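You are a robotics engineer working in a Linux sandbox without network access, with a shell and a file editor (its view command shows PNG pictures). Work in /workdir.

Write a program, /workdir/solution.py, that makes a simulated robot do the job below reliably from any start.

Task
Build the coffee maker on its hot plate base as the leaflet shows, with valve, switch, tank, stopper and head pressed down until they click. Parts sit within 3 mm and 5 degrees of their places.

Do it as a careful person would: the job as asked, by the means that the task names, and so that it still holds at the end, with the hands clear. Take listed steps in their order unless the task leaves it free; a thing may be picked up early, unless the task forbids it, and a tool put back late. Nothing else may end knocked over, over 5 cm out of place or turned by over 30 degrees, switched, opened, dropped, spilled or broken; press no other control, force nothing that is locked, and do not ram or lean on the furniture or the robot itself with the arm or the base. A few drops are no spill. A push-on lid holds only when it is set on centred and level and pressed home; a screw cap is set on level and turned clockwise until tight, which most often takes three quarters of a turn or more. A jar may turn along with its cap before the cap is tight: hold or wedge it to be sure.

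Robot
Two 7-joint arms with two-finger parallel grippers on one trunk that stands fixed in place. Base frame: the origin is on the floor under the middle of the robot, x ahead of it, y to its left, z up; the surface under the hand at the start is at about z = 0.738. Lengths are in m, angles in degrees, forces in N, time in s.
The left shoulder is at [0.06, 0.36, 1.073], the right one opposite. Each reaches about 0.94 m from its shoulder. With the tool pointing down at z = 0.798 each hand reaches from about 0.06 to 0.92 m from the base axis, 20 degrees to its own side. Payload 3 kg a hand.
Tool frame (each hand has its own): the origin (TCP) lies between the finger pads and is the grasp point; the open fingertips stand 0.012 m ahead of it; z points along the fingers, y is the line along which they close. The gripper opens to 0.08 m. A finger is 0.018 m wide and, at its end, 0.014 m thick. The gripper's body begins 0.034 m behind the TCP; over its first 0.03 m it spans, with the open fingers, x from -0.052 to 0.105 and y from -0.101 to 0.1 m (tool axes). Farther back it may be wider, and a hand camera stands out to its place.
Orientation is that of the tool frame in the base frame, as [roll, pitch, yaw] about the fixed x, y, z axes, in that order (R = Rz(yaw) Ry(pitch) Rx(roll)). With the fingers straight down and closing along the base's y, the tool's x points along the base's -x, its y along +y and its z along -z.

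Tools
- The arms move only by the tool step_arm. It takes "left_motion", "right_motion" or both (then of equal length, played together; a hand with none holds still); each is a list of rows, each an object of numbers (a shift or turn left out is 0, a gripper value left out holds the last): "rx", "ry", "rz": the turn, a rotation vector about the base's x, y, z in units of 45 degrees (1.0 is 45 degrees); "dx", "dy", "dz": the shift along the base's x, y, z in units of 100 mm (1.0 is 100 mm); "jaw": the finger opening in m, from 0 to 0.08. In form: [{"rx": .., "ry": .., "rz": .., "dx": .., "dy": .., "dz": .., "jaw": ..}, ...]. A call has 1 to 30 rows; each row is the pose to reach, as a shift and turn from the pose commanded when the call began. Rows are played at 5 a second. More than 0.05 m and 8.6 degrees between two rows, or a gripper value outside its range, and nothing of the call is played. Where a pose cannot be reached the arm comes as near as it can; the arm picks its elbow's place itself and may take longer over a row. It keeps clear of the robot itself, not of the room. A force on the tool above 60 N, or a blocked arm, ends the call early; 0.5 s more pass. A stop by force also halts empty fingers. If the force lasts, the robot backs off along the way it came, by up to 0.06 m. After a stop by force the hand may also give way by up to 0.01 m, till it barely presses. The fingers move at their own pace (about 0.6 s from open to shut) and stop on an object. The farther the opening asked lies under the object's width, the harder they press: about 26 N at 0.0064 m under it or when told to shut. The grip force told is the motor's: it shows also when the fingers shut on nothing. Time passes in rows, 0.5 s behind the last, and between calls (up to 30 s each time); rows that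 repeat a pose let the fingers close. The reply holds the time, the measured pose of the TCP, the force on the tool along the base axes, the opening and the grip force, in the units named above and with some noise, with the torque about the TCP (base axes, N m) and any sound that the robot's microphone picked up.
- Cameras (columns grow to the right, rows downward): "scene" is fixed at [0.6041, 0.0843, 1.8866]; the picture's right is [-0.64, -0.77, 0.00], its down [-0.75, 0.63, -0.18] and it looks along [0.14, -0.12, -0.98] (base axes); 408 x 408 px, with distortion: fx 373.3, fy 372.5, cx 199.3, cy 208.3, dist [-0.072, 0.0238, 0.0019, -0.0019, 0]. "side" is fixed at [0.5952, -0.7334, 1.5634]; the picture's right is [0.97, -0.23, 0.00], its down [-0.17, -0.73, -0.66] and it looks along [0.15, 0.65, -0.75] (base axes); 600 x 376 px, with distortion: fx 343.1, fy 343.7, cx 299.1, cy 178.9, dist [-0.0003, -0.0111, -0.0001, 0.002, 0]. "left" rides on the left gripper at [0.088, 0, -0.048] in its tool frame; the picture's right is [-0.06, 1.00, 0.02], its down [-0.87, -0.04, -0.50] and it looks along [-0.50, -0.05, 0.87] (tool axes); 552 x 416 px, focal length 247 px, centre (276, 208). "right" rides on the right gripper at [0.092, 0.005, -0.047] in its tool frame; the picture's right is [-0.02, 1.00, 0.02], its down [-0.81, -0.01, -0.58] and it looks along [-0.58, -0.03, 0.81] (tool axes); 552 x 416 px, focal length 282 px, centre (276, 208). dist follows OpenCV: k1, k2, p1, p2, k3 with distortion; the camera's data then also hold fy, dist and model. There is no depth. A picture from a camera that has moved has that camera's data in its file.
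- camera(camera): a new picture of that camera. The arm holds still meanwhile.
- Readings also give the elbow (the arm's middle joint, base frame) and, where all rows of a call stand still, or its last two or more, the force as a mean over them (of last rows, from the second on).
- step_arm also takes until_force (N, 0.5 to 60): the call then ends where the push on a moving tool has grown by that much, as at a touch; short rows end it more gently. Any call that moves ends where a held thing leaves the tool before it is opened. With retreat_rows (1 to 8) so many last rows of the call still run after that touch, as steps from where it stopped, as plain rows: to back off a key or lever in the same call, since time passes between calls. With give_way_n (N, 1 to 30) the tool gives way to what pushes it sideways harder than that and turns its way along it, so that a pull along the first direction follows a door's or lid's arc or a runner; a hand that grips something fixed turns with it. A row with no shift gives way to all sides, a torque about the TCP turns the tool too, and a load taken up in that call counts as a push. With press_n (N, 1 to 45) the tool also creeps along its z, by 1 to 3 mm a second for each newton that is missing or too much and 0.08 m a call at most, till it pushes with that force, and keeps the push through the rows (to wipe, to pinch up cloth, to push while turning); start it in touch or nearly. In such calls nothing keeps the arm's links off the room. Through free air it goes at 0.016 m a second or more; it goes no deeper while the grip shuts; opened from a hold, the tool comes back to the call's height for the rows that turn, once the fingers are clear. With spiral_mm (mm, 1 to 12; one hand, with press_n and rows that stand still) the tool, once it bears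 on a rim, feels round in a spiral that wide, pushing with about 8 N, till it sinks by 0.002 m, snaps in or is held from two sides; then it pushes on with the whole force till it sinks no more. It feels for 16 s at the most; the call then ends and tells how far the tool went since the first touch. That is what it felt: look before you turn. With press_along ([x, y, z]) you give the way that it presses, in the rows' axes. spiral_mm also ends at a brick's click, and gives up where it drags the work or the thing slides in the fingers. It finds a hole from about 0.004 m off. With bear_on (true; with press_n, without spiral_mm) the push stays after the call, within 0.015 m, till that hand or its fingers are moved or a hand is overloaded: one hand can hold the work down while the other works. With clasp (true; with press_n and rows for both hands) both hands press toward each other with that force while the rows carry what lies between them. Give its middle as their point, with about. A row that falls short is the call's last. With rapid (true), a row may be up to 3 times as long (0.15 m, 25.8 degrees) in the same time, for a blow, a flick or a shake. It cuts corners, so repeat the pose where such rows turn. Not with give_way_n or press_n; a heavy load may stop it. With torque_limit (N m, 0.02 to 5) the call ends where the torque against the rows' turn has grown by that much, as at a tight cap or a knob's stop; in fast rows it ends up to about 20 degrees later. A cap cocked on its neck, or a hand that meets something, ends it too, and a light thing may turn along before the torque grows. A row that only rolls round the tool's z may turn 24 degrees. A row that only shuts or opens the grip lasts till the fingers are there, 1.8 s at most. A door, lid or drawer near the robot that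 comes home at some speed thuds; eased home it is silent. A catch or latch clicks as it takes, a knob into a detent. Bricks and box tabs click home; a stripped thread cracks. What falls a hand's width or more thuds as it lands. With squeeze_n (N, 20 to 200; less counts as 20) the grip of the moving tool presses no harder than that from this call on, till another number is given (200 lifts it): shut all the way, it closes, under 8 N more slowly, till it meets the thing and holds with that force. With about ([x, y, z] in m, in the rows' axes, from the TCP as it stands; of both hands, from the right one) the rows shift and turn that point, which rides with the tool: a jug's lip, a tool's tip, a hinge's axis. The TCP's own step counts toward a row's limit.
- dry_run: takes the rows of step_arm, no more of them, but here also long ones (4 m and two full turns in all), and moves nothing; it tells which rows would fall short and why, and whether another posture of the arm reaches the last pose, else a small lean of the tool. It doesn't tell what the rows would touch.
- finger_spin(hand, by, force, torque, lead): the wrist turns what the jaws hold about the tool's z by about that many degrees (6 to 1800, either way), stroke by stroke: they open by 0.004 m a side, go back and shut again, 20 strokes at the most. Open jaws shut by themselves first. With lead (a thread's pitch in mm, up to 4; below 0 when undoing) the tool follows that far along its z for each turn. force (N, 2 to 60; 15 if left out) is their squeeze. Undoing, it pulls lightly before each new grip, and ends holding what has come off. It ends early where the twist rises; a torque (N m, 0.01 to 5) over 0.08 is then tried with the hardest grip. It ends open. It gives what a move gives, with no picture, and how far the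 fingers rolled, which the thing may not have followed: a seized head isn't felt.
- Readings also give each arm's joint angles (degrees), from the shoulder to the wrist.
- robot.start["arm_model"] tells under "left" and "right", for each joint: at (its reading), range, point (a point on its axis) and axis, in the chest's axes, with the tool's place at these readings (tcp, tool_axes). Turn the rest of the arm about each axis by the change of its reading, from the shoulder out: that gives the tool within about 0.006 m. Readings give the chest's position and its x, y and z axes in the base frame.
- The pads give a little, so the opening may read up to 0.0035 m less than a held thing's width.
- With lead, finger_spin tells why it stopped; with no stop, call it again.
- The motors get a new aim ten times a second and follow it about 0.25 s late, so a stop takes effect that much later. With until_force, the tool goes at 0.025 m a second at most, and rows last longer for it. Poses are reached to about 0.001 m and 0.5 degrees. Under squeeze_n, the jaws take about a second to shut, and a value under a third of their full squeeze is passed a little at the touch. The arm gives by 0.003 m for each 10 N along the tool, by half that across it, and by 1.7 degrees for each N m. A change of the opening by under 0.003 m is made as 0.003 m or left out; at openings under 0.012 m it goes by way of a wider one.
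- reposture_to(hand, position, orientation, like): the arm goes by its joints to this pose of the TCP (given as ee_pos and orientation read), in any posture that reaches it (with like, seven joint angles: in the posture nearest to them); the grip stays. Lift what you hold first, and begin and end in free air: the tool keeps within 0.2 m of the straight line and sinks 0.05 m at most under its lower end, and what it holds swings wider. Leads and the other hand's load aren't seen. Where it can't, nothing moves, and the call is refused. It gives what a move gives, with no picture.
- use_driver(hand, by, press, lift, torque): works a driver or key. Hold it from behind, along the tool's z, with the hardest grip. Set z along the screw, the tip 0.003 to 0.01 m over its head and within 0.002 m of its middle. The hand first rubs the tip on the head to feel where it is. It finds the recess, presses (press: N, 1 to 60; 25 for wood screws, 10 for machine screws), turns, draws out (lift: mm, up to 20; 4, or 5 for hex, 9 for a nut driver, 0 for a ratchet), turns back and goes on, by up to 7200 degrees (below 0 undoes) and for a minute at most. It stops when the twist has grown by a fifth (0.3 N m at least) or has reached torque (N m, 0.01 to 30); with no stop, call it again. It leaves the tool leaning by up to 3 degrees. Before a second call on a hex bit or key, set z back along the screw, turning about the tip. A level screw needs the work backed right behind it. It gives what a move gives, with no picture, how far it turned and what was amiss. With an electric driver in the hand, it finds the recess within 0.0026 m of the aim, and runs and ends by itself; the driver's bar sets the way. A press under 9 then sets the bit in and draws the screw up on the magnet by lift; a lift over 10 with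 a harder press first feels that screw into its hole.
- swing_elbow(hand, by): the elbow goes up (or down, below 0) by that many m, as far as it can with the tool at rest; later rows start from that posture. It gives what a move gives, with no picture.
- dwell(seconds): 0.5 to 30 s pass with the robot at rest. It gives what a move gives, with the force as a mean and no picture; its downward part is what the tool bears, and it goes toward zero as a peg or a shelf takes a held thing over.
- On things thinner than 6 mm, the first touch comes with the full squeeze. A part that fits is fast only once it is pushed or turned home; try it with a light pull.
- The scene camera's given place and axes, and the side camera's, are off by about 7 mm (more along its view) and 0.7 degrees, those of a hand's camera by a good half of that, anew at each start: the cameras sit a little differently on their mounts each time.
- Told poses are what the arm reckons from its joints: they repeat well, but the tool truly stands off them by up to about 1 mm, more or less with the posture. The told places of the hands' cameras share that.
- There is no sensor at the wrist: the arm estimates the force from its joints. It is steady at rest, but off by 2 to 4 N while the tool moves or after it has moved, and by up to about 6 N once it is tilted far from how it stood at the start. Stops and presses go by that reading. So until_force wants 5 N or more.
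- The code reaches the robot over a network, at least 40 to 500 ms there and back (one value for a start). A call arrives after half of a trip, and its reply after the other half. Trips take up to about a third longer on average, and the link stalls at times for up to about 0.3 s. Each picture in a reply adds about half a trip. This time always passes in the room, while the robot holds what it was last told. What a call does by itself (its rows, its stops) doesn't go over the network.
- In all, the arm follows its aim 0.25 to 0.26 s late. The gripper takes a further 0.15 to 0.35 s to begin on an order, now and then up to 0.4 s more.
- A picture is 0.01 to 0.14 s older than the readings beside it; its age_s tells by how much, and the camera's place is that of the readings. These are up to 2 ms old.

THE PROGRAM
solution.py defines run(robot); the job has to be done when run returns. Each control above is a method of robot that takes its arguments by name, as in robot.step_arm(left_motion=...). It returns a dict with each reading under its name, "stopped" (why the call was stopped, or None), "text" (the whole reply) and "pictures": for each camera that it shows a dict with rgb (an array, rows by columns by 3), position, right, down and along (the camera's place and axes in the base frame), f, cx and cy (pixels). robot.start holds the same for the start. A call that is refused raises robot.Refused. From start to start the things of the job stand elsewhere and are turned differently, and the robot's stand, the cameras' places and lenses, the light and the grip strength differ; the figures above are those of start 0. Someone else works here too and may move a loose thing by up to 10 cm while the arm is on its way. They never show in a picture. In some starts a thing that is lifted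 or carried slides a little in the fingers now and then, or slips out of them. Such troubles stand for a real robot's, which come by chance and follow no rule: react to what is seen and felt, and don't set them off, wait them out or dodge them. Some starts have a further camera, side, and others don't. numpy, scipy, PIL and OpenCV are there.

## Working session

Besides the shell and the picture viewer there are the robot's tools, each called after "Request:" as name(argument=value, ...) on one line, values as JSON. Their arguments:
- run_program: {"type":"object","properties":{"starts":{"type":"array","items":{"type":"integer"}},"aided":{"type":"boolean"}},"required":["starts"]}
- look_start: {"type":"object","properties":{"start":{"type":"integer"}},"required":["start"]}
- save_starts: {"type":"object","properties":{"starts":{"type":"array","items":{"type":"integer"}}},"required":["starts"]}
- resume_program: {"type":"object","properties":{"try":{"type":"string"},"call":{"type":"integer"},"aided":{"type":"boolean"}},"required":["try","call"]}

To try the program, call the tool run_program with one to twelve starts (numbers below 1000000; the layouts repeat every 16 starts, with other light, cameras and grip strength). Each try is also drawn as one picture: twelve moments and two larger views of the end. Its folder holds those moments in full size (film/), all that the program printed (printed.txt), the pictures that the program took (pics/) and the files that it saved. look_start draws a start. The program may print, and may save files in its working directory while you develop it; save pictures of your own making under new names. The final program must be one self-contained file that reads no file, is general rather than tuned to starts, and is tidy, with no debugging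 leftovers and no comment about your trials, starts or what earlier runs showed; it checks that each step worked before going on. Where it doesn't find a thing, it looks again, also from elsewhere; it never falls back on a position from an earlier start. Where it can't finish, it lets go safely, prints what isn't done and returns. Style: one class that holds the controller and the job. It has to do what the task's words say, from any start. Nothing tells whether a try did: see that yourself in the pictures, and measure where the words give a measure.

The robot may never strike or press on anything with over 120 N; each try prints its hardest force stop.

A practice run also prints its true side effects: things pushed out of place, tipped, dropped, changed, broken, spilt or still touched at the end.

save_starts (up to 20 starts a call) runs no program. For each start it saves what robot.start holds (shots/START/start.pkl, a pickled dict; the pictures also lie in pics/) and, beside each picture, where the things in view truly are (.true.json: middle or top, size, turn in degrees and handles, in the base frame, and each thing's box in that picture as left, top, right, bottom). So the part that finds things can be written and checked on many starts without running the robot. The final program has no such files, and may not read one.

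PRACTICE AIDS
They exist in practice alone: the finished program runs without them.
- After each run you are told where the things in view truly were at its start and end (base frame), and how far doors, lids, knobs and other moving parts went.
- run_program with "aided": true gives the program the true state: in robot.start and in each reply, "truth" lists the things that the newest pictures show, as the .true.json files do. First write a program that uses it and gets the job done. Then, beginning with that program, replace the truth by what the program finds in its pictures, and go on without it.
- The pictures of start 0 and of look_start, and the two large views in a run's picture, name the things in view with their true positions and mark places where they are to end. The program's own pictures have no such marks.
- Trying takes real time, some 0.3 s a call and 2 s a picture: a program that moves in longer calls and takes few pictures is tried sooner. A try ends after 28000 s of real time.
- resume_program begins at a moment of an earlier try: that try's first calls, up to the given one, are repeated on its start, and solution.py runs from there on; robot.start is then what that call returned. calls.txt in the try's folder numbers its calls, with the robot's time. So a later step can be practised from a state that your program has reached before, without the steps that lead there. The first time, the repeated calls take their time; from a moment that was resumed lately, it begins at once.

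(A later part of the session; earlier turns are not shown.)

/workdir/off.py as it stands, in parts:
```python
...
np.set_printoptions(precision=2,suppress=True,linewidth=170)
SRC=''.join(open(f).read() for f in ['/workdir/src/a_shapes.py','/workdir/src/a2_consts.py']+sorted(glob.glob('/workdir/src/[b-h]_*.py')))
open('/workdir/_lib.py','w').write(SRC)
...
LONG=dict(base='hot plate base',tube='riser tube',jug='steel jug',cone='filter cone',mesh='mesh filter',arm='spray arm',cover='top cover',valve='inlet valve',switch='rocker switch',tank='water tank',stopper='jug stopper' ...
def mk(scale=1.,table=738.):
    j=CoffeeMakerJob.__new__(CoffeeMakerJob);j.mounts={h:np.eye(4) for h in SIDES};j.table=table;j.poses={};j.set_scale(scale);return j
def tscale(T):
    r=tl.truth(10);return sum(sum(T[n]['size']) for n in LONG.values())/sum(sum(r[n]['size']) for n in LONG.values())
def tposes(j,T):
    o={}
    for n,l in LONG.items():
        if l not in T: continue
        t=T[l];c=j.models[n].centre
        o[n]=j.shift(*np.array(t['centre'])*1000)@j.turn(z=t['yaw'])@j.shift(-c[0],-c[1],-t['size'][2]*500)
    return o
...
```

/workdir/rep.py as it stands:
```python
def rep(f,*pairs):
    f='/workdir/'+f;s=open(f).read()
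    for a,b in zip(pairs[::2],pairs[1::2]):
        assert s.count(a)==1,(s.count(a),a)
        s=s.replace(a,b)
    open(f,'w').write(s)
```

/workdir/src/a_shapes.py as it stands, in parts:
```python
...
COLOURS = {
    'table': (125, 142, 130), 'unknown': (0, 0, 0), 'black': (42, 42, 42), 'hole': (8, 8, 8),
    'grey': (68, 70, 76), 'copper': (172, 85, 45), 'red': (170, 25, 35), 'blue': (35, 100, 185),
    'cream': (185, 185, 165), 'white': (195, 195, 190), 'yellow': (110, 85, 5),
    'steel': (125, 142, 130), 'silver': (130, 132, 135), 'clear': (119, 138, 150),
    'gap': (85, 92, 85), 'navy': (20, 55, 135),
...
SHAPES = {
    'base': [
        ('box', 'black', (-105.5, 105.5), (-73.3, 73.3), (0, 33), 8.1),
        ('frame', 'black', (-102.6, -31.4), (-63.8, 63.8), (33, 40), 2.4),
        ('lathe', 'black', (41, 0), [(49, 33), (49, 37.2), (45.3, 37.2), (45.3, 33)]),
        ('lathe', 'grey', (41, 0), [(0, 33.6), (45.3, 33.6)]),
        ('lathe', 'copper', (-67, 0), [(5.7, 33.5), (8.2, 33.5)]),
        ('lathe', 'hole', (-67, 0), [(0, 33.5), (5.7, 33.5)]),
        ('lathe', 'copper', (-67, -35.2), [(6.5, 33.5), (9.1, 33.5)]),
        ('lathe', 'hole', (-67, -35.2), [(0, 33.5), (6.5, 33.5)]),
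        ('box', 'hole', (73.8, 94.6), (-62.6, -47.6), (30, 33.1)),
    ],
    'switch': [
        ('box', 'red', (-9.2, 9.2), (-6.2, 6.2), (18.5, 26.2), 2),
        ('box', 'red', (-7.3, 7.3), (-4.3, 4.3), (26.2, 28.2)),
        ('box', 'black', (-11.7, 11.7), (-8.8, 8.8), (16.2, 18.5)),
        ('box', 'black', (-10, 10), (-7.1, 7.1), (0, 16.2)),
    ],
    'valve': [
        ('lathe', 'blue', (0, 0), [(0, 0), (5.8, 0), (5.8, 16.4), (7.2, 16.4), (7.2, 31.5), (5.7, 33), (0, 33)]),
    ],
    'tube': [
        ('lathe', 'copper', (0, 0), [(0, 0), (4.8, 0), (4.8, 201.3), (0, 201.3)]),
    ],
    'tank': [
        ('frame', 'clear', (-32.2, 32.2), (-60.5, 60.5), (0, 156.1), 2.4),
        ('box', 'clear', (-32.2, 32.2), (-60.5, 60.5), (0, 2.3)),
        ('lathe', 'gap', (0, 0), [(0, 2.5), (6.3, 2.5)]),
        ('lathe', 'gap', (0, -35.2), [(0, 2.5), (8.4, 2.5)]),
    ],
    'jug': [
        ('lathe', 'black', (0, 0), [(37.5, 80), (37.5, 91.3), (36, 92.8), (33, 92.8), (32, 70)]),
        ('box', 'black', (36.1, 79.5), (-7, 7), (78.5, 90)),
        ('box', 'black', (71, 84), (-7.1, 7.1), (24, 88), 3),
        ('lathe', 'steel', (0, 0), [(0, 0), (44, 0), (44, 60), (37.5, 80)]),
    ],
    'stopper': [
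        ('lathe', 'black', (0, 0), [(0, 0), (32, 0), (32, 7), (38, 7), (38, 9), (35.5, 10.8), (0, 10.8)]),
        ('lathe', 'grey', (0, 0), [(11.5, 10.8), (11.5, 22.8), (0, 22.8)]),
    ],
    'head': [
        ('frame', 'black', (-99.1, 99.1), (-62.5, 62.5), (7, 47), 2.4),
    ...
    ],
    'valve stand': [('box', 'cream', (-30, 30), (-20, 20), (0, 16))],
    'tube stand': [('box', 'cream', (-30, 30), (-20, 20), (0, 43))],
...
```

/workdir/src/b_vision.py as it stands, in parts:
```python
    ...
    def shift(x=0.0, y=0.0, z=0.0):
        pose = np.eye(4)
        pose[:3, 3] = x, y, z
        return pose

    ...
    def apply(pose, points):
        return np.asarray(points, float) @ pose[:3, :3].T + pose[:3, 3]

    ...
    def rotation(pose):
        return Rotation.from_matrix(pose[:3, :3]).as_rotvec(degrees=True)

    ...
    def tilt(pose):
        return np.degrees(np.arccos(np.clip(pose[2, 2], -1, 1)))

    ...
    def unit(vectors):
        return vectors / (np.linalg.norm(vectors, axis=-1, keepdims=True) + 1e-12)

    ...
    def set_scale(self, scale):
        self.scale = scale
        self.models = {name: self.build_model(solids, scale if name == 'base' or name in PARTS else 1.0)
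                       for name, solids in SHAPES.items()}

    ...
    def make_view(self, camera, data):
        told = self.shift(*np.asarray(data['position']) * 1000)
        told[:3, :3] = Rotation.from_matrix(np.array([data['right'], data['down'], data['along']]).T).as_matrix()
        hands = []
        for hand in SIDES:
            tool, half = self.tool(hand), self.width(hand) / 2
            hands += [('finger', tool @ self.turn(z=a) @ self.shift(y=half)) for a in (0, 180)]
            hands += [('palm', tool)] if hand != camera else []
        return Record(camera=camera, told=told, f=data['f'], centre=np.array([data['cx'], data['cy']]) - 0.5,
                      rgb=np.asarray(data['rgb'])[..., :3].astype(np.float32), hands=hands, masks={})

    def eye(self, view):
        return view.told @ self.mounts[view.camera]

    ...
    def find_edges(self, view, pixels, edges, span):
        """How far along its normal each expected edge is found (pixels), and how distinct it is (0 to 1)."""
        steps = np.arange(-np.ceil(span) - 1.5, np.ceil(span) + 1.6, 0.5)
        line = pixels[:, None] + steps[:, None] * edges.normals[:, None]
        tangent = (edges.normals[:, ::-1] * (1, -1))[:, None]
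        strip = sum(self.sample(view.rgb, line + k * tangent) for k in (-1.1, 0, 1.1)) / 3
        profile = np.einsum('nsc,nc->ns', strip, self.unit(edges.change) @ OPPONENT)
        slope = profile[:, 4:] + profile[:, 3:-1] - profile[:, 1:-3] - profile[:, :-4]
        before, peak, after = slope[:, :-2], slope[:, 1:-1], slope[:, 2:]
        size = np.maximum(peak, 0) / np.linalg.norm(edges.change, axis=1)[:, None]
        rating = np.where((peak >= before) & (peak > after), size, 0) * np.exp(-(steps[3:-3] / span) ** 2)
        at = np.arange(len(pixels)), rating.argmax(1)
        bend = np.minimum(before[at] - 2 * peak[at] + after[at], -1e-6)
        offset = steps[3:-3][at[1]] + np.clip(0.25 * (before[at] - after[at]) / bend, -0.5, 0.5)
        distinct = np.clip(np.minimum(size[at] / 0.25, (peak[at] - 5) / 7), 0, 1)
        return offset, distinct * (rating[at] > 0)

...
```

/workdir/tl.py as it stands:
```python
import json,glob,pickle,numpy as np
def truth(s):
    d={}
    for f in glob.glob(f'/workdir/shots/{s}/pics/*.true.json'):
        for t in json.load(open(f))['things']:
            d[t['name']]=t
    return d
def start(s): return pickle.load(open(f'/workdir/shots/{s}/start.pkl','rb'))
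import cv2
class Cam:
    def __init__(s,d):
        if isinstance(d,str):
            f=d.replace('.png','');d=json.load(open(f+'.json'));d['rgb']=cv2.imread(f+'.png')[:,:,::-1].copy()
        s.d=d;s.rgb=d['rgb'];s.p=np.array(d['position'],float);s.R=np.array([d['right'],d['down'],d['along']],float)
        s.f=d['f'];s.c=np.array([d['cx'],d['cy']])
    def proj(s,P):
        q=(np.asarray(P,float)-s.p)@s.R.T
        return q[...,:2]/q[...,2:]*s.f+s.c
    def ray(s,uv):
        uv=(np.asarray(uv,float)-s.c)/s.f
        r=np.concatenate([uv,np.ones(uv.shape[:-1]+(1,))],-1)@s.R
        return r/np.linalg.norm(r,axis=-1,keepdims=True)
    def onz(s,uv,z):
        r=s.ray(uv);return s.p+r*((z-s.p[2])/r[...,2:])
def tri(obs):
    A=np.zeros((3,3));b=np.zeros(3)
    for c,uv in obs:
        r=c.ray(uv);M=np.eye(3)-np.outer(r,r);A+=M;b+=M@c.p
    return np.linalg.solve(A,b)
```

```bash
cd /workdir && python3 - <<'EOF'
import re
s=open('src/a_shapes.py').read()
a=s.index("    'base': [");b=s.index("    'valve stand'")
new='''    'base': [
        ('box', 'black', (-105.3, 105.3), (-73.2, 73.2), (0, 32.6), 8.3),
        ('frame', 'black', (-102.7, -31.6), (-63.8, 63.8), (32.6, 39.7), 2.3),
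        ('lathe', 'black', (39.5, 0), [(49.2, 32.6), (49.2, 37.2), (44.8, 37.2), (44.8, 32.6)]),
        ('lathe', 'grey', (39.5, 0), [(0, 34.5), (44.8, 34.5)]),
        ('lathe', 'copper', (-67.3, 0), [(5.1, 33.1), (8.3, 33.1)]),
        ('lathe', 'hole', (-67.3, 0), [(0, 33.1), (5.1, 33.1)]),
        ('lathe', 'copper', (-67.3, -35.2), [(6.1, 33.1), (9.3, 33.1)]),
        ('lathe', 'hole', (-67.3, -35.2), [(0, 33.1), (6.1, 33.1)]),
        ('box', 'hole', (73.4, 94.2), (-63.3, -48.1), (30, 32.7)),
    ],
    'switch': [
        ('box', 'red', (-9.3, 9.3), (-6.2, 6.2), (19.3, 26.1), 3),
        ('box', 'red', (-7.7, 7.7), (-4.8, 4.8), (26.1, 27.8)),
        ('box', 'black', (-11.6, 11.6), (-8.7, 8.7), (15.8, 19.3)),
        ('box', 'black', (-9.6, 9.6), (-6.6, 6.6), (0, 15.8)),
    ],
    'valve': [
        ('lathe', 'blue', (0, 0), [(0, 0), (5.8, 0), (5.8, 15), (7, 15), (7, 30.2), (5.1, 32.9), (0, 32.9)]),
    ],
    'tube': [
        ('lathe', 'copper', (0, 0), [(0, 0), (4.8, 0), (4.8, 201), (0, 201)]),
    ],
    'tank': [
        ('frame', 'clear', (-32.1, 32.1), (-60.4, 60.4), (0, 155.8), 2.3),
        ('box', 'clear', (-32.1, 32.1), (-60.4, 60.4), (0, 2.2)),
        ('lathe', 'gap', (0, 0), [(0, 2.4), (6.4, 2.4)]),
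        ('lathe', 'gap', (0, -35.2), [(0, 2.4), (8.4, 2.4)]),
    ],
    'jug': [
        ('lathe', 'black', (0, 0), [(37.9, 79.5), (37.9, 92.4), (33.2, 92.4), (33.2, 69)]),
        ('box', 'black', (36.1, 79.5), (-7.9, 7.9), (78.7, 90.3)),
        ('box', 'black', (70.5, 83.9), (-8.2, 8.2), (24.8, 87.3), 4),
        ('lathe', 'steel', (0, 0), [(0, 0), (44, 0), (44, 60), (37.9, 79.5)]),
    ],
    'stopper': [
        ('lathe', 'black', (0, 0), [(0, 0), (31.8, 0), (31.8, 7.2), (38.1, 7.2), (38.1, 9.4), (35.7, 10.9), (0, 10.9)]),
        ('lathe', 'grey', (0, 0), [(11, 10.9), (11, 22.5), (0, 22.5)]),
    ],
    'head': [
        ('frame', 'black', (-99.1, 99.1), (-62.5, 62.5), (7.5, 46.3), 2.2),
        ('frame', 'black', (-96, -38), (-57, 57), (0, 10.8), 3.5),
        ('frame', 'black', (-97, 97), (-59.5, 59.5), (7.5, 10.8), 8),
        ('frame', 'black', (-18, 98), (-59, 59), (7.5, 10.8), 11.5),
        ('box', 'black', (-42.5, -17), (-58, 58), (7.5, 10.8)),
        ('lathe', 'black', (40.5, 0), [(49.2, 7.5), (49.2, 0), (45.9, 0), (45.9, 10.8), (57.5, 10.8)]),
        ('box', 'black', (-26.5, -20), (-10.7, 10.7), (10.8, 30.5)),
        ('box', 'black', (-26.5, -20), (-10.7, -7.5), (30.5, 40)),
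        ('box', 'black', (-26.5, -20), (7.5, 10.7), (30.5, 40)),
        ('box', 'steel', (-94, 94), (-62.9, -62), (17.3, 38.5)),
        ('box', 'black', (-8, 6), (-49, -35), (7.5, 10.8)),
        ('box', 'black', (-8, 6), (35, 49), (7.5, 10.8)),
        ('box', 'black', (76, 90), (-49, -35), (7.5, 10.8)),
        ('box', 'black', (76, 90), (35, 49), (7.5, 10.8)),
    ],
    'cone': [
        ('lathe', 'grey', (0, 0), [(0, 0), (23.5, 0), (45.1, 31.1), (45.1, 42.7), (51.8, 42.7), (51.8, 45.5),
                                   (45.1, 45.5), (45.1, 56.3), (42, 56.3), (42, 31), (21.5, 2.5), (0, 2.5)]),
    ],
    'mesh': [
        ('lathe', 'yellow', (0, 0), [(21.9, 2), (40.5, 31.4), (40.5, 47.6)]),
        ('lathe', 'yellow', (0, 0), [(36.9, 47.6), (36.9, 28.7), (19.9, 2.5)]),
        ('lathe', 'black', (0, 0), [(40.5, 47.6), (40.5, 52.5), (36.9, 52.5), (36.9, 47.6)]),
        ('lathe', 'black', (0, 0), [(0, 0), (21.9, 0), (21.9, 2), (19.9, 2.5), (0, 2.5)]),
        ('box', 'black', (-37.6, 37.6), (-3.8, 3.8), (40.3, 52.5)),
    ],
    'arm': [
        ('box', 'white', (-52, 45), (-6.2, 6.2), (4.5, 13.6)),
        ('lathe', 'white', (-56, 0), [(0, 0), (8.3, 0), (8.3, 14.7), (0, 14.7)]),
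        ('lathe', 'white', (50.8, 0), [(0, 2), (13.2, 2), (13.2, 13.1), (12, 14.7), (0, 14.7)]),
    ],
    'cover': [
        ('box', 'black', (-99.2, 99.2), (-62.6, 62.6), (6.9, 9.1), 3.8),
        ('box', 'black', (-95.3, 95.3), (-59, 59), (0, 6.9), 3.8),
        ('box', 'unknown', (-28, 28), (-5.9, 5.9), (9.1, 25.3), 4),
        ('box', 'silver', (-28, 28), (-5.9, 5.9), (25.3, 25.8), 4),
    ],
'''
open('src/a_shapes.py','w').write(s[:a]+new+s[b:])
from rep import rep
rep('src/b_vision.py',"""        distinct = np.clip(np.minimum(size""","""        offset += BLOOM * self.unit(edges.change)[:, 0]
        distinct = np.clip(np.minimum(size""",
"""        hands = []
        for hand in SIDES:
            tool, half = self.tool(hand), self.width(hand) / 2
""","""        tools = {hand: self.tool(hand) for hand in SIDES}
        tools[camera] = told @ self.brackets.setdefault(camera, np.linalg.inv(told) @ tools[camera])
        hands = []
        for hand, tool in tools.items():
            half = self.width(hand) / 2
""","hands=hands, masks={})","hands=hands, tool=tools[camera])")
rep('off.py',"j.poses={};","j.poses={};j.brackets={};j.held=None;j.shoulders={h:np.array([60,360*s,1073.]) for h,s in SIDES.items()};")
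EOF
cat > src/a2_consts.py <<'EOF'

# The parts in the leaflet's order.  Each sits on another one, at a place in that one's frame, and is
# guided over the last `entry` mm of its way down.  A grip is (x, y, lowest height of the fingers,
# turn of the closing line from the part's y, width, greatest lean of the hand, cost).
PARTS = {
    'switch': Record(on='base', at=(83.8, -55.7, 16.8), entry=16, round=False, clicks=True,
                     grips=[(0, 0, 19.8, 0, 12.4, 10, 0), (0, 0, 19.8, 90, 18.6, 10, 1)]),
    'valve': Record(on='base', at=(-67.3, -35.2, 17.6), entry=15.5, round=True, clicks=True,
                    grips=[(0, 0, 17, 0, 14, 20, 0)]),
    'tube': Record(on='base', at=(-67.3, 0, 10), entry=23, round=True, clicks=False,
                   grips=[(0, 0, 165, 0, 9.6, 60, 0)]),
    'tank': Record(on='base', at=(-67.3, 0, 32.6), entry=180, round=False, clicks=True,
                   grips=[(0, y, z, 90, 64.2, 40, abs(y) / 30 + (z - 132) / 8)
                          for y in (0, -30, 30) for z in (132, 140)]),
    'jug': Record(on='base', at=(40.5, 0, 34), entry=4, round=False, clicks=False,
                  grips=[(52, 0, 71, 0, 15.8, 40, 0)]),
    'stopper': Record(on='jug', at=(0, 0, 85.2), entry=7.2, round=True, clicks=True,
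                      grips=[(0, 0, 11.6, 0, 22, 30, 0)]),
    'head': Record(on='tank', at=(67.3, 0, 148.3), entry=7.5, round=False, clicks=True,
                   grips=[(-23.3, 0, 12.5, 90, 6.5, 40, 0)]),
    'cone': Record(on='head', at=(40.5, 0, -31.9), entry=20, round=True, clicks=False,
                   grips=[(0, 43.5, 46.3, 0, 3.1, 40, 0)]),
    'mesh': Record(on='cone', at=(0, 0, 2.5), entry=30, round=False, clicks=False,
                   grips=[(0, 0, 37, 0, 7.6, 40, 0)]),
    'arm': Record(on='head', at=(-11.3, 0, 26), entry=10, round=False, clicks=False,
                  grips=[(8, 0, 1.5, 0, 12.4, 30, 0)]),
    'cover': Record(on='head', at=(0, 0, 39.4), entry=7, round=False, clicks=False,
                    grips=[(0, 0, 10.5, 0, 11.8, 30, 0)]),
}

TABLE, UNKNOWN = 0, 1
OPPONENT = np.array([[0.3, 0.45, 0.25], [1.0, -1.0, 0.0], [-0.6, -0.6, 1.2]])
PALETTE = np.array(list(COLOURS.values())) @ OPPONENT.T
BLOOM = 0.22  # pixels by which a bright area spreads over a dark one
SIDES = {'left': 1, 'right': -1}
DOWN = np.diag([-1.0, 1.0, -1.0, 1.0])
UP = np.array([0.0, 0.0, 1.0])
TIP = 12.0  # from the TCP to the fingertips
UPPER_ARM, FOREARM, FOREARM_BEND, WRIST_OFFSET, HAND_LENGTH = 326.6, 392.7, 12.1, 88.0, 207.0
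REST_JOINTS = [0, -20, 0, 135, 0, 65, 0]


class Setback(Exception):
    """A step did not work out."""


class CoffeeMakerJob:
    def __init__(self, robot):
        self.robot = robot
        self.reply = robot.start
        chest = np.asarray(robot.start['chest position'])
        self.shoulders = {hand: 1000 * (chest + robot.start['arm_model'][hand]['point'][0]) for hand in SIDES}
        self.mounts = {hand: np.eye(4) for hand in SIDES}
        self.brackets = {}
        self.table = 738.0
        self.poses = {}
        self.built = ['base']
        self.held = None
        self.clicked = False
        self.set_scale(1.0)
        for hand in SIDES:
            self.make_view(hand, robot.start['pictures'][hand])

EOF
cat > src/d_motion.py <<'EOF'
    # ------------------------------------------------------------------ the robot

    def call(self, control, **arguments):
        reply = getattr(self.robot, control)(**arguments)
        if 'left_ee_pos' in reply:
            self.reply = reply
        self.clicked |= 'click' in reply['text']
        return reply

    def tool(self, hand):
        pose = self.shift(*np.asarray(self.reply[hand + '_ee_pos']) * 1000)
        pose[:3, :3] = Rotation.from_euler('xyz', self.reply[hand + '_orientation'], degrees=True).as_matrix()
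        return pose

    def width(self, hand):
        return self.reply[hand + '_width'] * 1000

    def force(self, hand):
        return np.asarray(self.reply.get(hand + '_mean force', self.reply[hand + '_wrist_force']), float)

    def look(self, hand):
        return self.make_view(hand, self.call('camera', camera=hand)['pictures'][hand])

    def play(self, hand, poses, jaw=None, **options):
        """Plays tool poses as rows; tells whether they all ran."""
        for first in range(0, len(poses), 30):
            start, rows = self.tool(hand), []
            for pose in poses[first:first + 30]:
                numbers = np.r_[(pose - start)[:3, 3] / 100, self.rotation(pose @ np.linalg.inv(start)) / 45]
                rows.append(dict(zip(('dx', 'dy', 'dz', 'rx', 'ry', 'rz'), numbers.tolist())))
                if jaw is not None:
                    rows[-1]['jaw'] = float(np.clip(jaw, 0, 80)) / 1000
            if self.call('step_arm', **{hand + '_motion': rows}, **options)['stopped']:
                return False
        return True

    def twist(self, hand, tool):
        """The hand's turn about the vertical, counted so that it never passes the wrist's stop."""
        heading = np.degrees(np.arctan2(*(tool[:3, 3] - self.shoulders[hand])[1::-1]))
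        middle = heading - 45 * SIDES[hand]
        turn = np.degrees(np.arctan2(-tool[1, 0] - tool[0, 1], tool[1, 1] - tool[0, 0]))
        return middle + (turn - middle + 180) % 360 - 180

    def between(self, hand, start, goal, step, eased=True):
        """Poses on the straight way to a goal, at most `step` mm and 7.5 degrees apart."""
        twist = self.twist(hand, goal) - self.twist(hand, start)
        lean = self.rotation(goal @ np.linalg.inv(self.turn(z=twist) @ start))
        way = (goal - start)[:3, 3]
        count = int(np.ceil(max(np.linalg.norm(way) / step, np.hypot(twist, np.linalg.norm(lean)) / 7.2, 0.1)))
        paces = np.convolve(np.ones(count), np.ones(min(count + 1, 3) if eased else 1))
        poses = []
        for share in np.cumsum(paces) / paces.sum():
            poses.append(self.turn(*share * lean) @ self.turn(z=share * twist) @ start)
            poses[-1][:3, 3] = start[:3, 3] + share * way
        return poses

    def move(self, hand, *goals, step=40, hold=1, **options):
        stops = [self.tool(hand), *goals]
        poses = [pose for a, b in zip(stops, goals) for pose in self.between(hand, a, b, step)]
        return self.play(hand, poses + poses[-1:] * hold, **options)

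    def settle(self, hand, goal):
        """Goes to a pose near by and takes out what the arm is left off by."""
        for _ in range(3):
            error = np.linalg.inv(goal) @ self.tool(hand)
            if np.linalg.norm(error[:3, 3]) < 0.2 and np.linalg.norm(self.rotation(error)) < 0.13:
                break
            if not self.move(hand, goal, step=12):
                raise Setback(self.reply['stopped'])

    def rise(self, hand, height, **options):
        return self.move(hand, self.shift(z=height) @ self.tool(hand), **{'step': 12, **options})

    def set_jaw(self, hand, opening, **options):
        return self.play(hand, [self.tool(hand)] * 3, jaw=opening, **options)

    def rest_pose(self, hand):
        return self.shift(470, 420 * SIDES[hand], self.table + 370) @ DOWN

    def park(self, hand):
        """Takes the hand to its own side and puts the arm in its resting posture."""
        rest = self.rest_pose(hand)
        if np.linalg.norm((self.tool(hand) - rest)[:3, 3]) > 10:
            self.travel(hand, rest)
            self.call('reposture_to', hand=hand, position=(rest[:3, 3] / 1000).tolist(),
                      orientation=[180, 0, 180], like=REST_JOINTS)

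    def travel(self, hand, goal, **options):
        route = self.route(hand, self.tool(hand), goal)
        if route is None:
            raise Setback('no free way for the hand')
        if not self.move(hand, *route, step=30 if self.held else 42, **options):
            raise Setback(self.reply['stopped'])

    # ------------------------------------------------------------------ planning

    def posture(self, hand, tools):
        """Wrist and elbow for tool poses, with the elbow up, and the strain; above 1 is out of reach."""
        tools = np.reshape(tools, (-1, 4, 4))
        back, ahead, shoulder = tools[:, :3, 0], tools[:, :3, 2], self.shoulders[hand]

        def across(vectors, axes):
            return self.unit(vectors - axes * (vectors * axes).sum(-1, keepdims=True))

        def angle(a, b):
            return np.degrees(np.arccos(np.clip((a * b).sum(1), -1, 1)))

        flange = tools[:, :3, 3] - HAND_LENGTH * ahead
        offset = across((flange - shoulder) * (1, 1, 0), ahead)
        for _ in range(12):
            wrist = flange - WRIST_OFFSET * offset
            span = np.linalg.norm(wrist - shoulder, axis=1, keepdims=True)
            line = (wrist - shoulder) / span
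            dip = np.arccos(np.clip((FOREARM ** 2 + span ** 2 - UPPER_ARM ** 2) / (2 * FOREARM * span), -1, 1))
            elbow_line, axis = (line * np.cos(a) - across(UP, line) * np.sin(a)
                                for a in (dip, dip + np.radians(FOREARM_BEND)))
            offset = self.unit(offset + 0.8 * across(axis, ahead))
        roll = angle(across(-ahead, axis), across(UP, axis))
        spin = np.degrees(np.arctan2((np.cross(offset, back) * ahead).sum(1), -(offset * back).sum(1)))
        spin = np.abs((spin * SIDES[hand] + 225) % 360 - 180)
        strain = np.max([(span[:, 0] - 640) / 68, (400 - span[:, 0]) / 100, (45 - angle(axis, ahead)) / 31,
                         (roll - 30) / 65, (spin - 100) / 54, 0 * roll], axis=0)
        return Record(flange=flange, wrist=wrist, elbow=wrist - FOREARM * elbow_line, strain=strain)

    def obstacles(self, without=(), grain=3.0):
        cloud = np.vstack([self.apply(pose, self.models[name].cloud)
                           for name, pose in self.poses.items() if name not in without] + [np.zeros((1, 3))])
        cells = np.floor(cloud / grain).astype(np.int64) @ (1 << 40, 1 << 20, 1)
        return cloud[np.unique(cells, return_index=True)[1]].astype(np.float32)

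    @staticmethod
    def gap(points, boxes):
        """The least distance from points to boxes (low, high); below 0 inside."""
        low, high = boxes[:, :3].min(0) - 40, boxes[:, 3:].max(0) + 40
        points = points[((points > low) & (points < high)).all(1), None]
        outside = np.maximum(boxes[:, :3] - points, points - boxes[:, 3:])
        return (np.linalg.norm(np.maximum(outside, 0), axis=2) + np.minimum(outside.max(2), 0)).min(initial=40.0)

    def hand_gap(self, points, opening):
        """How near the fingers and, less a margin, the palm come to points in the tool's frame."""
        beside = np.c_[points[:, 0], np.abs(points[:, 1]) - opening / 2, points[:, 2]]
        return min(self.gap(beside, self.models['finger'].boxes[:, 1:]),
                   self.gap(points, self.models['palm'].boxes[:, 1:]) - 1)

    def clearance(self, hand, tool, opening, cloud, load=None):
        """How near the hand, its load and the forearm come to the cloud, and the palm to the table."""
        arm = self.posture(hand, tool)
        cloud = cloud[np.abs(cloud - arm.flange).max(1) < 400]
        local = self.apply(np.linalg.inv(tool), cloud)
        palm = self.models['palm'].boxes
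        lowest = np.minimum(palm[:, 1:4] * tool[2, :3], palm[:, 4:] * tool[2, :3]).sum(1).min() + tool[2, 3]
        gaps = [self.hand_gap(local, opening), lowest - self.table - 3, arm.wrist[0, 2] - self.table - 85]
        high = cloud[cloud[:, 2] > arm.wrist[0, 2] - 125]
        for point in np.linspace(arm.wrist[0], arm.elbow[0], 9)[:5]:
            gaps.append(np.linalg.norm(high - point, axis=1).min(initial=200) - 80)
        if load:
            model = self.models[load.name]
            gaps.append(self.gap(self.apply(np.linalg.inv(load.pose), local), np.r_[model.low, model.high][None]))
        return min(gaps)

    def route(self, hand, start, goal):
        """Stops on a free way between two poses: straight if it can be, else higher and nearer the robot."""
        load = self.held if self.held and self.held.hand == hand else None
        cloud, opening = self.obstacles(grain=9.0), self.width(hand)
        ends = [(end[:3, 3], self.clearance(hand, end, opening, cloud, load) - 3) for end in (start, goal)]
        limit = max(1.05, self.posture(hand, [start, goal]).strain.max() + 0.03)

        def via(end, lift, pull):
            inward = self.unit((self.shoulders[hand] - end[:3, 3]) * (1, 1, 0))
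            return self.shift(*pull * inward + UP * max(0, lift - end[2, 3])) @ end

        def free(stops, margin):
            poses = [pose for a, b in zip([start] + stops, stops) for pose in self.between(hand, a, b, 20, False)]
            return self.posture(hand, poses).strain.max() < limit and all(
                self.clearance(hand, pose, opening, cloud, load)
                > min(margin, *(gap + 0.15 * np.linalg.norm((pose[:3, 3] - at)[:2]) for at, gap in ends))
                for pose in poses[2::3] + poses[1::3] + poses[::3])

        lifts = min(start[2, 3], goal[2, 3]) + np.arange(0, 400, 40)
        routes = [[goal]] + [[via(start, lift, a), via(goal, lift, b), goal]
                             for lift, a, b in product(lifts, (0, 50, 120, -60), (0, 50, 120, -60))]
        routes.sort(key=lambda stops: np.linalg.norm(np.diff([p[:3, 3] for p in [start] + stops], axis=0), axis=1).sum())
        return next((stops for margin in (25, 10) for stops in routes if free(stops, margin)), None)

    def grips(self, name):
        """All ways to hold a part: the tool's pose in the part's frame, the width, the opening and a cost."""
        part, found = PARTS[name], []
        for x, y, floor, turn, width, most, cost in part.grips:
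            width *= self.scale
            opening = min(80, max(13, width + 10))
            for lean, flip in product(range(-most, most + 1, 5), (0, 180)):
                pose = self.turn(z=turn + flip) @ self.turn(y=lean) @ DOWN
                depth = TIP * np.cos(np.radians(lean)) + 9 * abs(np.sin(np.radians(lean)))
                overlap = self.models[name].high[2] - floor * self.scale
                pose[:3, 3] = np.array([x, y, floor]) * self.scale + UP * depth
                pose[:2, 3] -= pose[:2, 2] * np.clip(TIP - overlap, 0, 3)
                if self.hand_gap(self.apply(np.linalg.inv(pose), self.models[name].cloud), opening) > -1.5:
                    found += [Record(pose=self.turn(z=a) @ pose, width=width, opening=opening, kind=len(found),
                                     cost=cost + (lean / 20) ** 2)
                              for a in (range(0, 360, 15) if part.round else (0,))]
        return found

    def rate(self, hand, grip, pose, lift, cloud):
        """The cost of holding a part at a pose by a grip and of lifting it from there."""
        tools = [self.shift(z=z) @ pose @ grip.pose for z in np.linspace(0, lift, 2 + int(lift / 60))]
        strain = self.posture(hand, tools).strain.max()
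        if strain > 1 or tools[0][2, 2] > -0.3:
            return np.inf
        gap = min(self.clearance(hand, tool, grip.opening, cloud) for tool in tools)
        if gap < 1:
            return np.inf
        return 4 * strain ** 3 + 12 / gap + abs(self.twist(hand, tools[0])) / 180

    def plan(self, name, source, target):
        """The best hand and grip to bring a part from one pose to another; a round part may end turned."""
        cloud, grips = self.obstacles(without=[name]), self.grips(name)
        best = Record(cost=np.inf)
        kinds = {}
        for grip in sorted(grips, key=lambda grip: grip.cost):
            kinds.setdefault(grip.kind, []).append(grip)
        for alike, hand in product(kinds.values(), SIDES):
            if alike[0].cost + 0.6 > best.cost:
                break
            picks = [self.rate(hand, grip, source, 60, cloud) for grip in alike]
            if alike[0].cost + min(picks) < best.cost:
                places = [self.rate(hand, grip, target, PARTS[name].entry + 30, cloud) for grip in alike]
                cost = alike[0].cost + min(picks) + min(places)
                if cost < best.cost:
                    best = Record(cost=cost, hand=hand, pick=alike[np.argmin(picks)], place=alike[np.argmin(places)])
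        return best

    def seat(self, name):
        """Where a part belongs, from the pose of the part that carries it."""
        part = PARTS[name]
        pose = self.poses[part.on] @ self.shift(*np.array(part.at) * self.scale)
        if part.on in PARTS and PARTS[part.on].round:
            pose[:3, :3] = self.poses[PARTS[part.on].on][:3, :3]
        return pose

EOF
cat > tplan.py <<'EOF'
from off import *
def world(s):
    T=tl.truth(s);tab=np.mean([T[l]['foot_top_z'][0]*1000 for n,l in LONG.items() if n not in('valve','tube')])
    j=mk(tscale(T),tab);j.poses=tposes(j,T);j.reply=tl.start(s)
    for n in LONG: j.poses[n][2,3]=tab+2.8*(n in('valve','tube'))
    for n in('valve','tube'): j.poses[n+' stand']=j.poses[n]@j.shift(z=-2.8)
    return j
if __name__=='__main__':
  for s in map(int,sys.argv[1:]):
    j=world(s);t=time.time();o=[]
    for n in PARTS:
        p=j.plan(n,j.poses[n],j.seat(n))
        if p.cost<99:
            a,b=j.poses[n]@p.pick.pose,j.seat(n)@p.place.pose
            o.append('%s:%s%.0f/%d,%d,%d'%(n[:3],p.hand[0],p.cost,round(180-j.tilt(a)),j.twist(p.hand,a),j.twist(p.hand,b)))
        else: o.append(n[:3]+':NONE')
        j.poses[n]=j.seat(n)
    print(s,*o,'%.0fs'%(time.time()-t),flush=True)
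EOF
export OMP_NUM_THREADS=1 OPENBLAS_NUM_THREADS=1; (python3 tplan.py 0 1 2 3 4 5 6 7 > /tmp/a.txt 2>&1 & python3 tplan.py 8 9 10 11 12 13 14 15 > /tmp/b.txt 2>&1; wait); cat /tmp/a.txt /tmp/b.txt
```

```text
0 swi:NONE val:l9/5,-4,1 tub:r8/40,26,91 tan:l3/10,19,-29 jug:r1/0,78,61 sto:r4/5,35,46 hea:l4/15,7,-29 con:r4/5,-2,1 mes:r3/0,118,61 arm:r6/5,87,61 cov:l3/5,-107,-118 44s
1 swi:l7/10,17,21 val:l9/10,8,21 tub:l3/25,-7,-69 tan:l3/5,13,21 jug:NONE sto:r6/15,-43,81 hea:l4/15,0,20 con:r5/15,-20,51 mes:NONE arm:l5/5,-78,-69 cov:l3/10,-56,-69 41s
2 swi:r8/10,-19,36 val:l9/5,-2,6 tub:r8/40,28,111 tan:l3/10,5,35 jug:NONE sto:r4/5,-53,-24 hea:l3/5,-1,36 con:r4/5,41,6 mes:r3/0,63,126 arm:r5/15,82,126 cov:l3/10,-96,-54 45s
3 swi:NONE val:l8/5,-7,-13 tub:r4/30,23,-13 tan:l3/10,-21,-13 jug:r2/0,82,77 sto:r4/5,3,61 hea:NONE con:r3/0,2,17 mes:r4/5,66,77 arm:r5/15,85,77 cov:l4/10,-107,-103 50s
4 swi:NONE val:l9/5,-1,12 tub:l8/40,-16,-78 tan:l3/10,27,12 jug:r2/5,92,102 sto:r5/0,2,72 hea:NONE con:r4/5,4,42 mes:r5/5,101,102 arm:l5/5,-92,-78 cov:l3/5,-93,-78 40s
5 swi:r10/10,42,-14 val:l8/5,5,-14 tub:l3/25,-10,31 tan:l3/5,-8,-14 jug:NONE sto:r3/5,-35,45 hea:l3/10,6,-14 con:r4/10,-2,16 mes:r4/0,69,76 arm:l4/10,-88,-104 cov:l3/15,-68,-104 42s
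6 swi:r9/10,-37,-6 val:l9/0,-1,24 tub:r6/35,28,-6 tan:l3/5,4,-6 jug:r3/15,-107,84 sto:r4/0,-14,54 hea:l8/20,2,-6 con:r4/0,96,24 mes:r3/0,92,84 arm:r5/10,82,84 cov:l3/0,-79,-96 52s
7 swi:l8/10,-76,-95 val:r15/20,33,40 tub:l4/25,-12,24 tan:l5/10,1,-5 jug:r1/0,-11,85 sto:r4/5,11,55 hea:l3/10,2,-5 con:r5/10,135,25 mes:NONE arm:l5/5,-111,-95 cov:l3/10,-60,-95 39s
8 swi:r8/10,20,1 val:l8/5,5,1 tub:l3/25,-10,-74 tan:l3/10,-13,1 jug:r2/5,78,91 sto:r4/5,-48,60 hea:l3/5,-19,1 con:r7/20,43,31 mes:r5/5,115,91 arm:l5/5,-93,-89 cov:l3/15,-87,-89 37s
9 swi:NONE val:r13/20,38,15 tub:l3/20,-7,-90 tan:l3/15,-5,14 jug:r3/5,113,105 sto:r4/10,95,-45 hea:l4/10,6,15 con:r4/5,-3,44 mes:r4/0,112,105 arm:l4/5,-83,-74 cov:l3/10,-92,-75 40s
10 swi:l8/10,-15,0 val:l8/5,1,0 tub:l4/30,-14,-75 tan:l3/5,6,0 jug:r2/0,101,90 sto:r4/5,-12,75 hea:l3/5,0,0 con:r3/0,0,30 mes:r4/5,58,90 arm:l5/5,-96,-89 cov:l3/10,-92,-90 50s
11 swi:NONE val:r12/20,12,54 tub:l7/35,-17,-95 tan:l3/10,-16,10 jug:r2/5,67,100 sto:r4/10,117,70 hea:l5/20,17,10 con:r5/10,140,40 mes:r6/0,71,100 arm:l5/5,-88,-80 cov:l3/10,-86,-80 46s
12 swi:l8/10,-89,-102 val:l9/10,-135,18 tub:l6/35,-14,18 tan:l12/10,-6,-12 jug:r2/5,86,78 sto:r4/5,-67,47 hea:l10/25,-7,-12 con:r4/5,-5,18 mes:r5/5,114,78 arm:l6/15,-83,-102 cov:l4/10,-87,-101 43s
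13 swi:l9/10,3,-13 val:l12/10,-144,17 tub:l3/20,-9,31 tan:l5/0,-8,-13 jug:r3/10,171,77 sto:r4/0,18,46 hea:l3/0,14,-13 con:r4/10,80,17 mes:r5/0,72,77 arm:l4/5,-85,-102 cov:l4/15,-81,-103 54s
14 swi:r10/10,-28,16 val:l12/0,-2,15 tub:l2/15,-2,-74 tan:l3/15,14,16 jug:NONE sto:r5/10,-32,75 hea:l3/5,13,15 con:r5/10,42,45 mes:r8/5,83,106 arm:l6/15,-100,-74 cov:l3/15,-94,-74 44s
15 swi:r9/10,-76,-68 val:l8/5,-4,21 tub:r8/40,26,97 tan:l3/10,-32,22 jug:r2/0,87,112 sto:r4/5,49,-38 hea:l12/30,-4,22 con:r4/0,2,52 mes:r5/0,78,112 arm:r5/10,76,112 cov:l3/15,-90,-67 45s
```

```bash
cd /workdir
cat > build.py <<'EOF'
import sys,glob
parts=['src/a_shapes.py','src/a2_consts.py']+sorted(glob.glob('src/[b-h]_*.py'))
s=''.join(open(f).read() for f in parts).rstrip('\n')+'\n'
if len(sys.argv)>1: s+='\n\n'+''.join(open(f).read()+'\n' for f in ['dev/log.py']+sys.argv[1:])
else: s+='\n\ndef run(robot):\n    CoffeeMakerJob(robot).run()\n'
open('solution.py','w').write(s);compile(s,'solution.py','exec');print(len(s.splitlines()),'lines')
EOF
mkdir -p dev; cat > dev/log.py <<'EOF'
import pickle,time,traceback
np.set_printoptions(precision=2,suppress=True,linewidth=200)
LONG=dict(base='hot plate base',tube='riser tube',jug='steel jug',cone='filter cone',mesh='mesh filter',arm='spray arm',cover='top cover',valve='inlet valve',switch='rocker switch',tank='water tank',stopper='jug stopper',head='brew head')
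def f1(v): return '['+' '.join('%.1f'%a for a in np.ravel(v))+']'
class Logged(CoffeeMakerJob):
    def __init__(s,robot):
        s.n=0;s.out=open('log.txt','w');s.full=open('texts.txt','w');s.truth={t['name']:t for t in robot.start.get('truth',[])};s.t0=time.process_time();s.states={}
        super().__init__(robot)
    def log(s,*a): print(*a,file=s.out,flush=True)
    def six(s,p): return f1(np.r_[p[:3,3],s.rotation(p)])
    def call(s,control,**a):
        s.states[s.n]={k:pickle.dumps(v) for k,v in vars(s).items() if k in('poses','mounts','scale','table','built','held','brackets')}
        s.states[s.n]['reply']=pickle.dumps({k:v for k,v in s.reply.items() if k!='pictures'})
        r=super().call(control,**a);s.n+=1
        print(s.n,control,r['text'],file=s.full,flush=True)
        for t in r.get('truth',[]): s.truth[t['name']]=t
        h=a.get('hand') or ('left' if 'left_motion' in a else 'right')
        extra={k:v for k,v in r.items() if not k.startswith(('left_','right_','chest')) and k not in('text','time','pictures','truth') and v}
        if control=='camera': s.log('  #%d cam'%s.n,a['camera'],extra or '')
        elif control=='dry_run': s.log('  #%d dry'%s.n,extra)
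        else:
            rows=a.get(h+'_motion',[{}])
            s.log('  #%d'%s.n,control[:4],h[0],len(rows),f1([rows[-1].get(k,0)*100 for k in('dx','dy','dz')]),{k:v for k,v in a.items() if 'motion' not in k and control=='step_arm'} or '','->',f1(s.tool(h)[:3,3]),'F',f1(s.force(h)),'w%.1f'%s.width(h),'g%.0f'%r[h+'_finger_force'],'q',*[int(q) for q in r[h+'_joint angles'][2:]],extra or '')
        return r
    def dump(s): pickle.dump(s.states,open('states.pkl','wb'))
    def true_pose(s,n):
        t=s.truth[LONG[n]];c=s.models[n].centre
        return s.shift(*np.array(t['centre'])*1000)@s.turn(z=t['yaw'])@s.shift(*-c)
EOF
cat > dev/x1.py <<'EOF'
inv=np.linalg.inv
class X(Logged):
    def survey(s):
        V=[]
        for h in SIDES: s.park(h)
        s.call('camera',camera='scene')
        for h,sg in(('left',-1),('right',1)):
            for p,yaw,tilt in [((680,-160,1050),-70,0),((620,-20,1030),0,10),((700,-80,1030),90,0),((700,0,1020),170,-20)]:
                s.move(h,s.shift(p[0],p[1]*sg+120*(sg<0),p[2])@s.turn(y=tilt)@s.turn(z=yaw*sg)@DOWN);V.append(s.look(h))
            s.park(h)
        s.set_scale(s.truth[LONG['base']]['size'][0]/.211);s.table=s.truth[LONG['base']]['foot_top_z'][0]*1000
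        for n in LONG:
            s.poses[n]=s.true_pose(n);s.poses[n][2,3]=s.table+2.8*(n in('valve','tube'))
        for n in('valve','tube'): s.poses[n+' stand']=s.poses[n]@s.shift(z=-2.8)
        for sp in((10,6,3),(2,1.5)):
            f=s.fit({'base':s.poses['base']},V,(5,5,5,0,0,2),spans=sp,calibrate=True);s.poses.update(f.poses)
        s.log('cal',f.score,s.scale,s.table,s.six(f.pose),[s.six(m) for m in s.mounts.values()])
        dz=f.pose[2,3]-s.table;s.table+=dz
        for n in s.poses:
            if n!='base':
                f=s.fit({n:s.shift(z=dz)@s.poses[n]},V,(3,3,0,0,0,0 if n in PARTS and PARTS[n].round else 3));s.poses[n]=f.pose
    def machine(s,v):
        f=s.fit({n:s.poses[n] for n in s.built},[v],(2,2,0,0,0,1));s.log('machine %.2f'%f.score,f.count,s.six(inv(s.poses['base'])@f.pose))
        if f.score>.4: s.poses.update(f.poses)
    def inhand(s,v):
        H=s.held;f=s.fit({H.name:v.tool@H.pose},[v],(1,.3,1,1,3,1),frame=v.tool)
        s.log('inhand %.2f'%f.score,f.count,s.six(inv(v.tool)@f.pose@inv(H.pose)))
        if f.score>.4: H.pose=inv(v.tool)@f.pose
    def where(s,tag):
        H=s.held;e=inv(s.seat(H.name))@s.tool(H.hand)@H.pose;s.log(tag,s.six(e),s.clicked);return e[2,3]
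    def pick(s,n):
        P=PARTS[n];p=s.plan(n,s.poses[n],s.seat(n));h=p.hand;s.log('=====',n,h,p.cost)
        s.park('left' if h=='right' else 'right')
        for z in(60,25):
            g=s.shift(z=z)@s.poses[n]@p.pick.pose
            (s.travel if z==60 else s.move)(h,g,jaw=max(50,p.pick.opening));v=s.look(h)
            t=s.true_pose(n)
            if np.linalg.norm((t-s.poses[n])[:2,3])>4:
                s.log('MOVED',s.six(t),s.six(s.poses[n]));t[2,3]=s.table;s.poses[n]=t;return s.pick(n)
            f=s.fit({n:s.poses[n]},[v],(3,3,0,0,0,0 if P.round else 3));s.log('pre %.2f'%f.score,f.count,s.six(inv(s.poses[n])@f.pose));s.poses[n]=f.pose
        g=s.poses[n]@p.pick.pose
        s.set_jaw(h,p.pick.opening);s.settle(h,s.shift(z=25)@g);s.move(h,g,step=5,until_force=8);s.settle(h,g)
        s.set_jaw(h,0);s.log('width',s.width(h),p.pick.width)
        s.held=Record(hand=h,name=n,pose=inv(s.tool(h))@s.poses.pop(n)@p.pick.pose@inv(p.place.pose),opening=p.pick.opening)
        s.rise(h,60);s.inhand(s.look(h))
    def bring(s):
        H=s.held;h=H.hand;n=H.name;P=PARTS[n]
        s.travel(h,s.seat(n)@s.shift(z=P.entry+30)@inv(H.pose));v=s.look(h);s.poses[n]=v.tool@H.pose;s.machine(v);del s.poses[n];s.inhand(v)
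        s.settle(h,s.seat(n)@s.shift(z=P.entry+6)@inv(H.pose));v=s.look(h);s.poses[n]=v.tool@H.pose;s.machine(v);del s.poses[n];s.inhand(v)
        s.settle(h,s.seat(n)@s.shift(z=P.entry+6)@inv(H.pose));s.clicked=False
    def insert(s):
        H=s.held;h=H.hand;n=H.name;P=PARTS[n]
        s.where('over');s.move(h,s.seat(n)@s.shift(z=-8)@inv(H.pose),step=5 if n=='tank' else 2,until_force=6);z=s.where('touch')
        if z>.6*min(P.entry,16) and n not in('jug','cone','mesh','arm','tank'):
            s.play(h,[s.tool(h)]*3,press_n=12,spiral_mm=3,press_along=[0,0,-1]);s.where('spiral')
        if P.clicks:
            for F in(12,20,30,42):
                if s.clicked: break
                s.play(h,[s.tool(h)]*5,press_n=F,press_along=[0,0,-1]);s.where('press')
        s.look(h);s.log('true',s.six(inv(s.seat(n))@s.true_pose(n)))
    def release(s):
        H=s.held;h=H.hand;n=H.name
        g=s.tool(h)@H.pose;s.set_jaw(h,H.opening);s.held=None;s.rise(h,40);s.set_jaw(h,70);v=s.look(h)
        s.move(h,s.tool(h)@s.shift(0,60,-10));w=s.look(h)
        t=s.true_pose(n);g[2,3]=t[2,3];f=s.fit({n:g},[v,w],(3,3,3,3,3,0 if PARTS[n].round else 3))
        s.log('RESULT',n,'%.2f'%f.score,s.six(inv(s.seat(n))@f.pose),'true',s.six(inv(s.seat(n))@t),s.truth[LONG[n]]['tilt'],s.clicked)
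        s.poses[n]=s.seat(n);s.poses[n][:3,3]=f.pose[:3,3];s.built.append(n)
def run(robot):
    s=X(robot)
    try:
        s.survey()
        for n in list(PARTS)[:6]:
            s.pick(n);s.bring();s.insert();s.release()
    except Exception: traceback.print_exc(file=s.out)
    s.dump();s.out.flush()
EOF
python3 build.py dev/x1.py
```

```text
831 lines
```

Request:
run_program(starts=[10], aided=true)

```text
start 10: the program ran to its end; ended at 203 s after 100 calls; force stops 2, the hardest at 70 N; side effects: none; picture: runs/008_start10/film.png
truly, at the start (base frame, m): hot plate base middle [0.651, 0.054, 0.755], turned -90.0 degrees; riser tube middle [0.857, 0.046, 0.839], turned -89.0 degrees; steel jug middle [0.776, -0.159, 0.782], turned -79.0 degrees; filter cone middle [0.761, -0.333, 0.764], turned -75.0 degrees; mesh filter middle [0.619, -0.365, 0.762], turned -122.0 degrees; spray arm middle [0.578, -0.161, 0.743], turned -96.0 degrees; top cover middle [0.638, 0.444, 0.748], turned -92.0 degrees; inlet valve middle [0.599, 0.231, 0.755], turned -89.0 degrees; rocker switch middle [0.625, -0.11, 0.749], turned -105.0 degrees; water tank middle [0.746, 0.216, 0.813], turned -84.0 degrees; jug stopper middle [0.672, -0.2, 0.747], turned -72.0 degrees; brew head middle [0.806, 0.463, 0.759], turned -90.0 degrees; leaflet middle [0.96, -0.297, 0.865], turned -88.0 degrees
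truly, at the end (base frame, m): hot plate base middle [0.78, 0.044, 0.916], turned -101.0 degrees; riser tube middle [0.859, 0.044, 0.839], turned -78.0 degrees; steel jug middle [0.776, -0.159, 0.782], turned -79.0 degrees; filter cone middle [0.761, -0.333, 0.764], turned -75.0 degrees; mesh filter middle [0.619, -0.365, 0.762], turned -122.0 degrees; spray arm middle [0.578, -0.161, 0.743], turned -96.0 degrees; top cover middle [0.638, 0.444, 0.748], turned -92.0 degrees; inlet valve middle [0.754, 0.118, 0.923], turned -101.0 degrees; rocker switch middle [0.709, -0.027, 0.902], turned -101.0 degrees; water tank middle [0.748, 0.25, 0.813], turned -110.0 degrees; jug stopper middle [0.672, -0.2, 0.747], turned -72.0 degrees; brew head middle [0.806, 0.463, 0.759], turned -90.0 degrees
```

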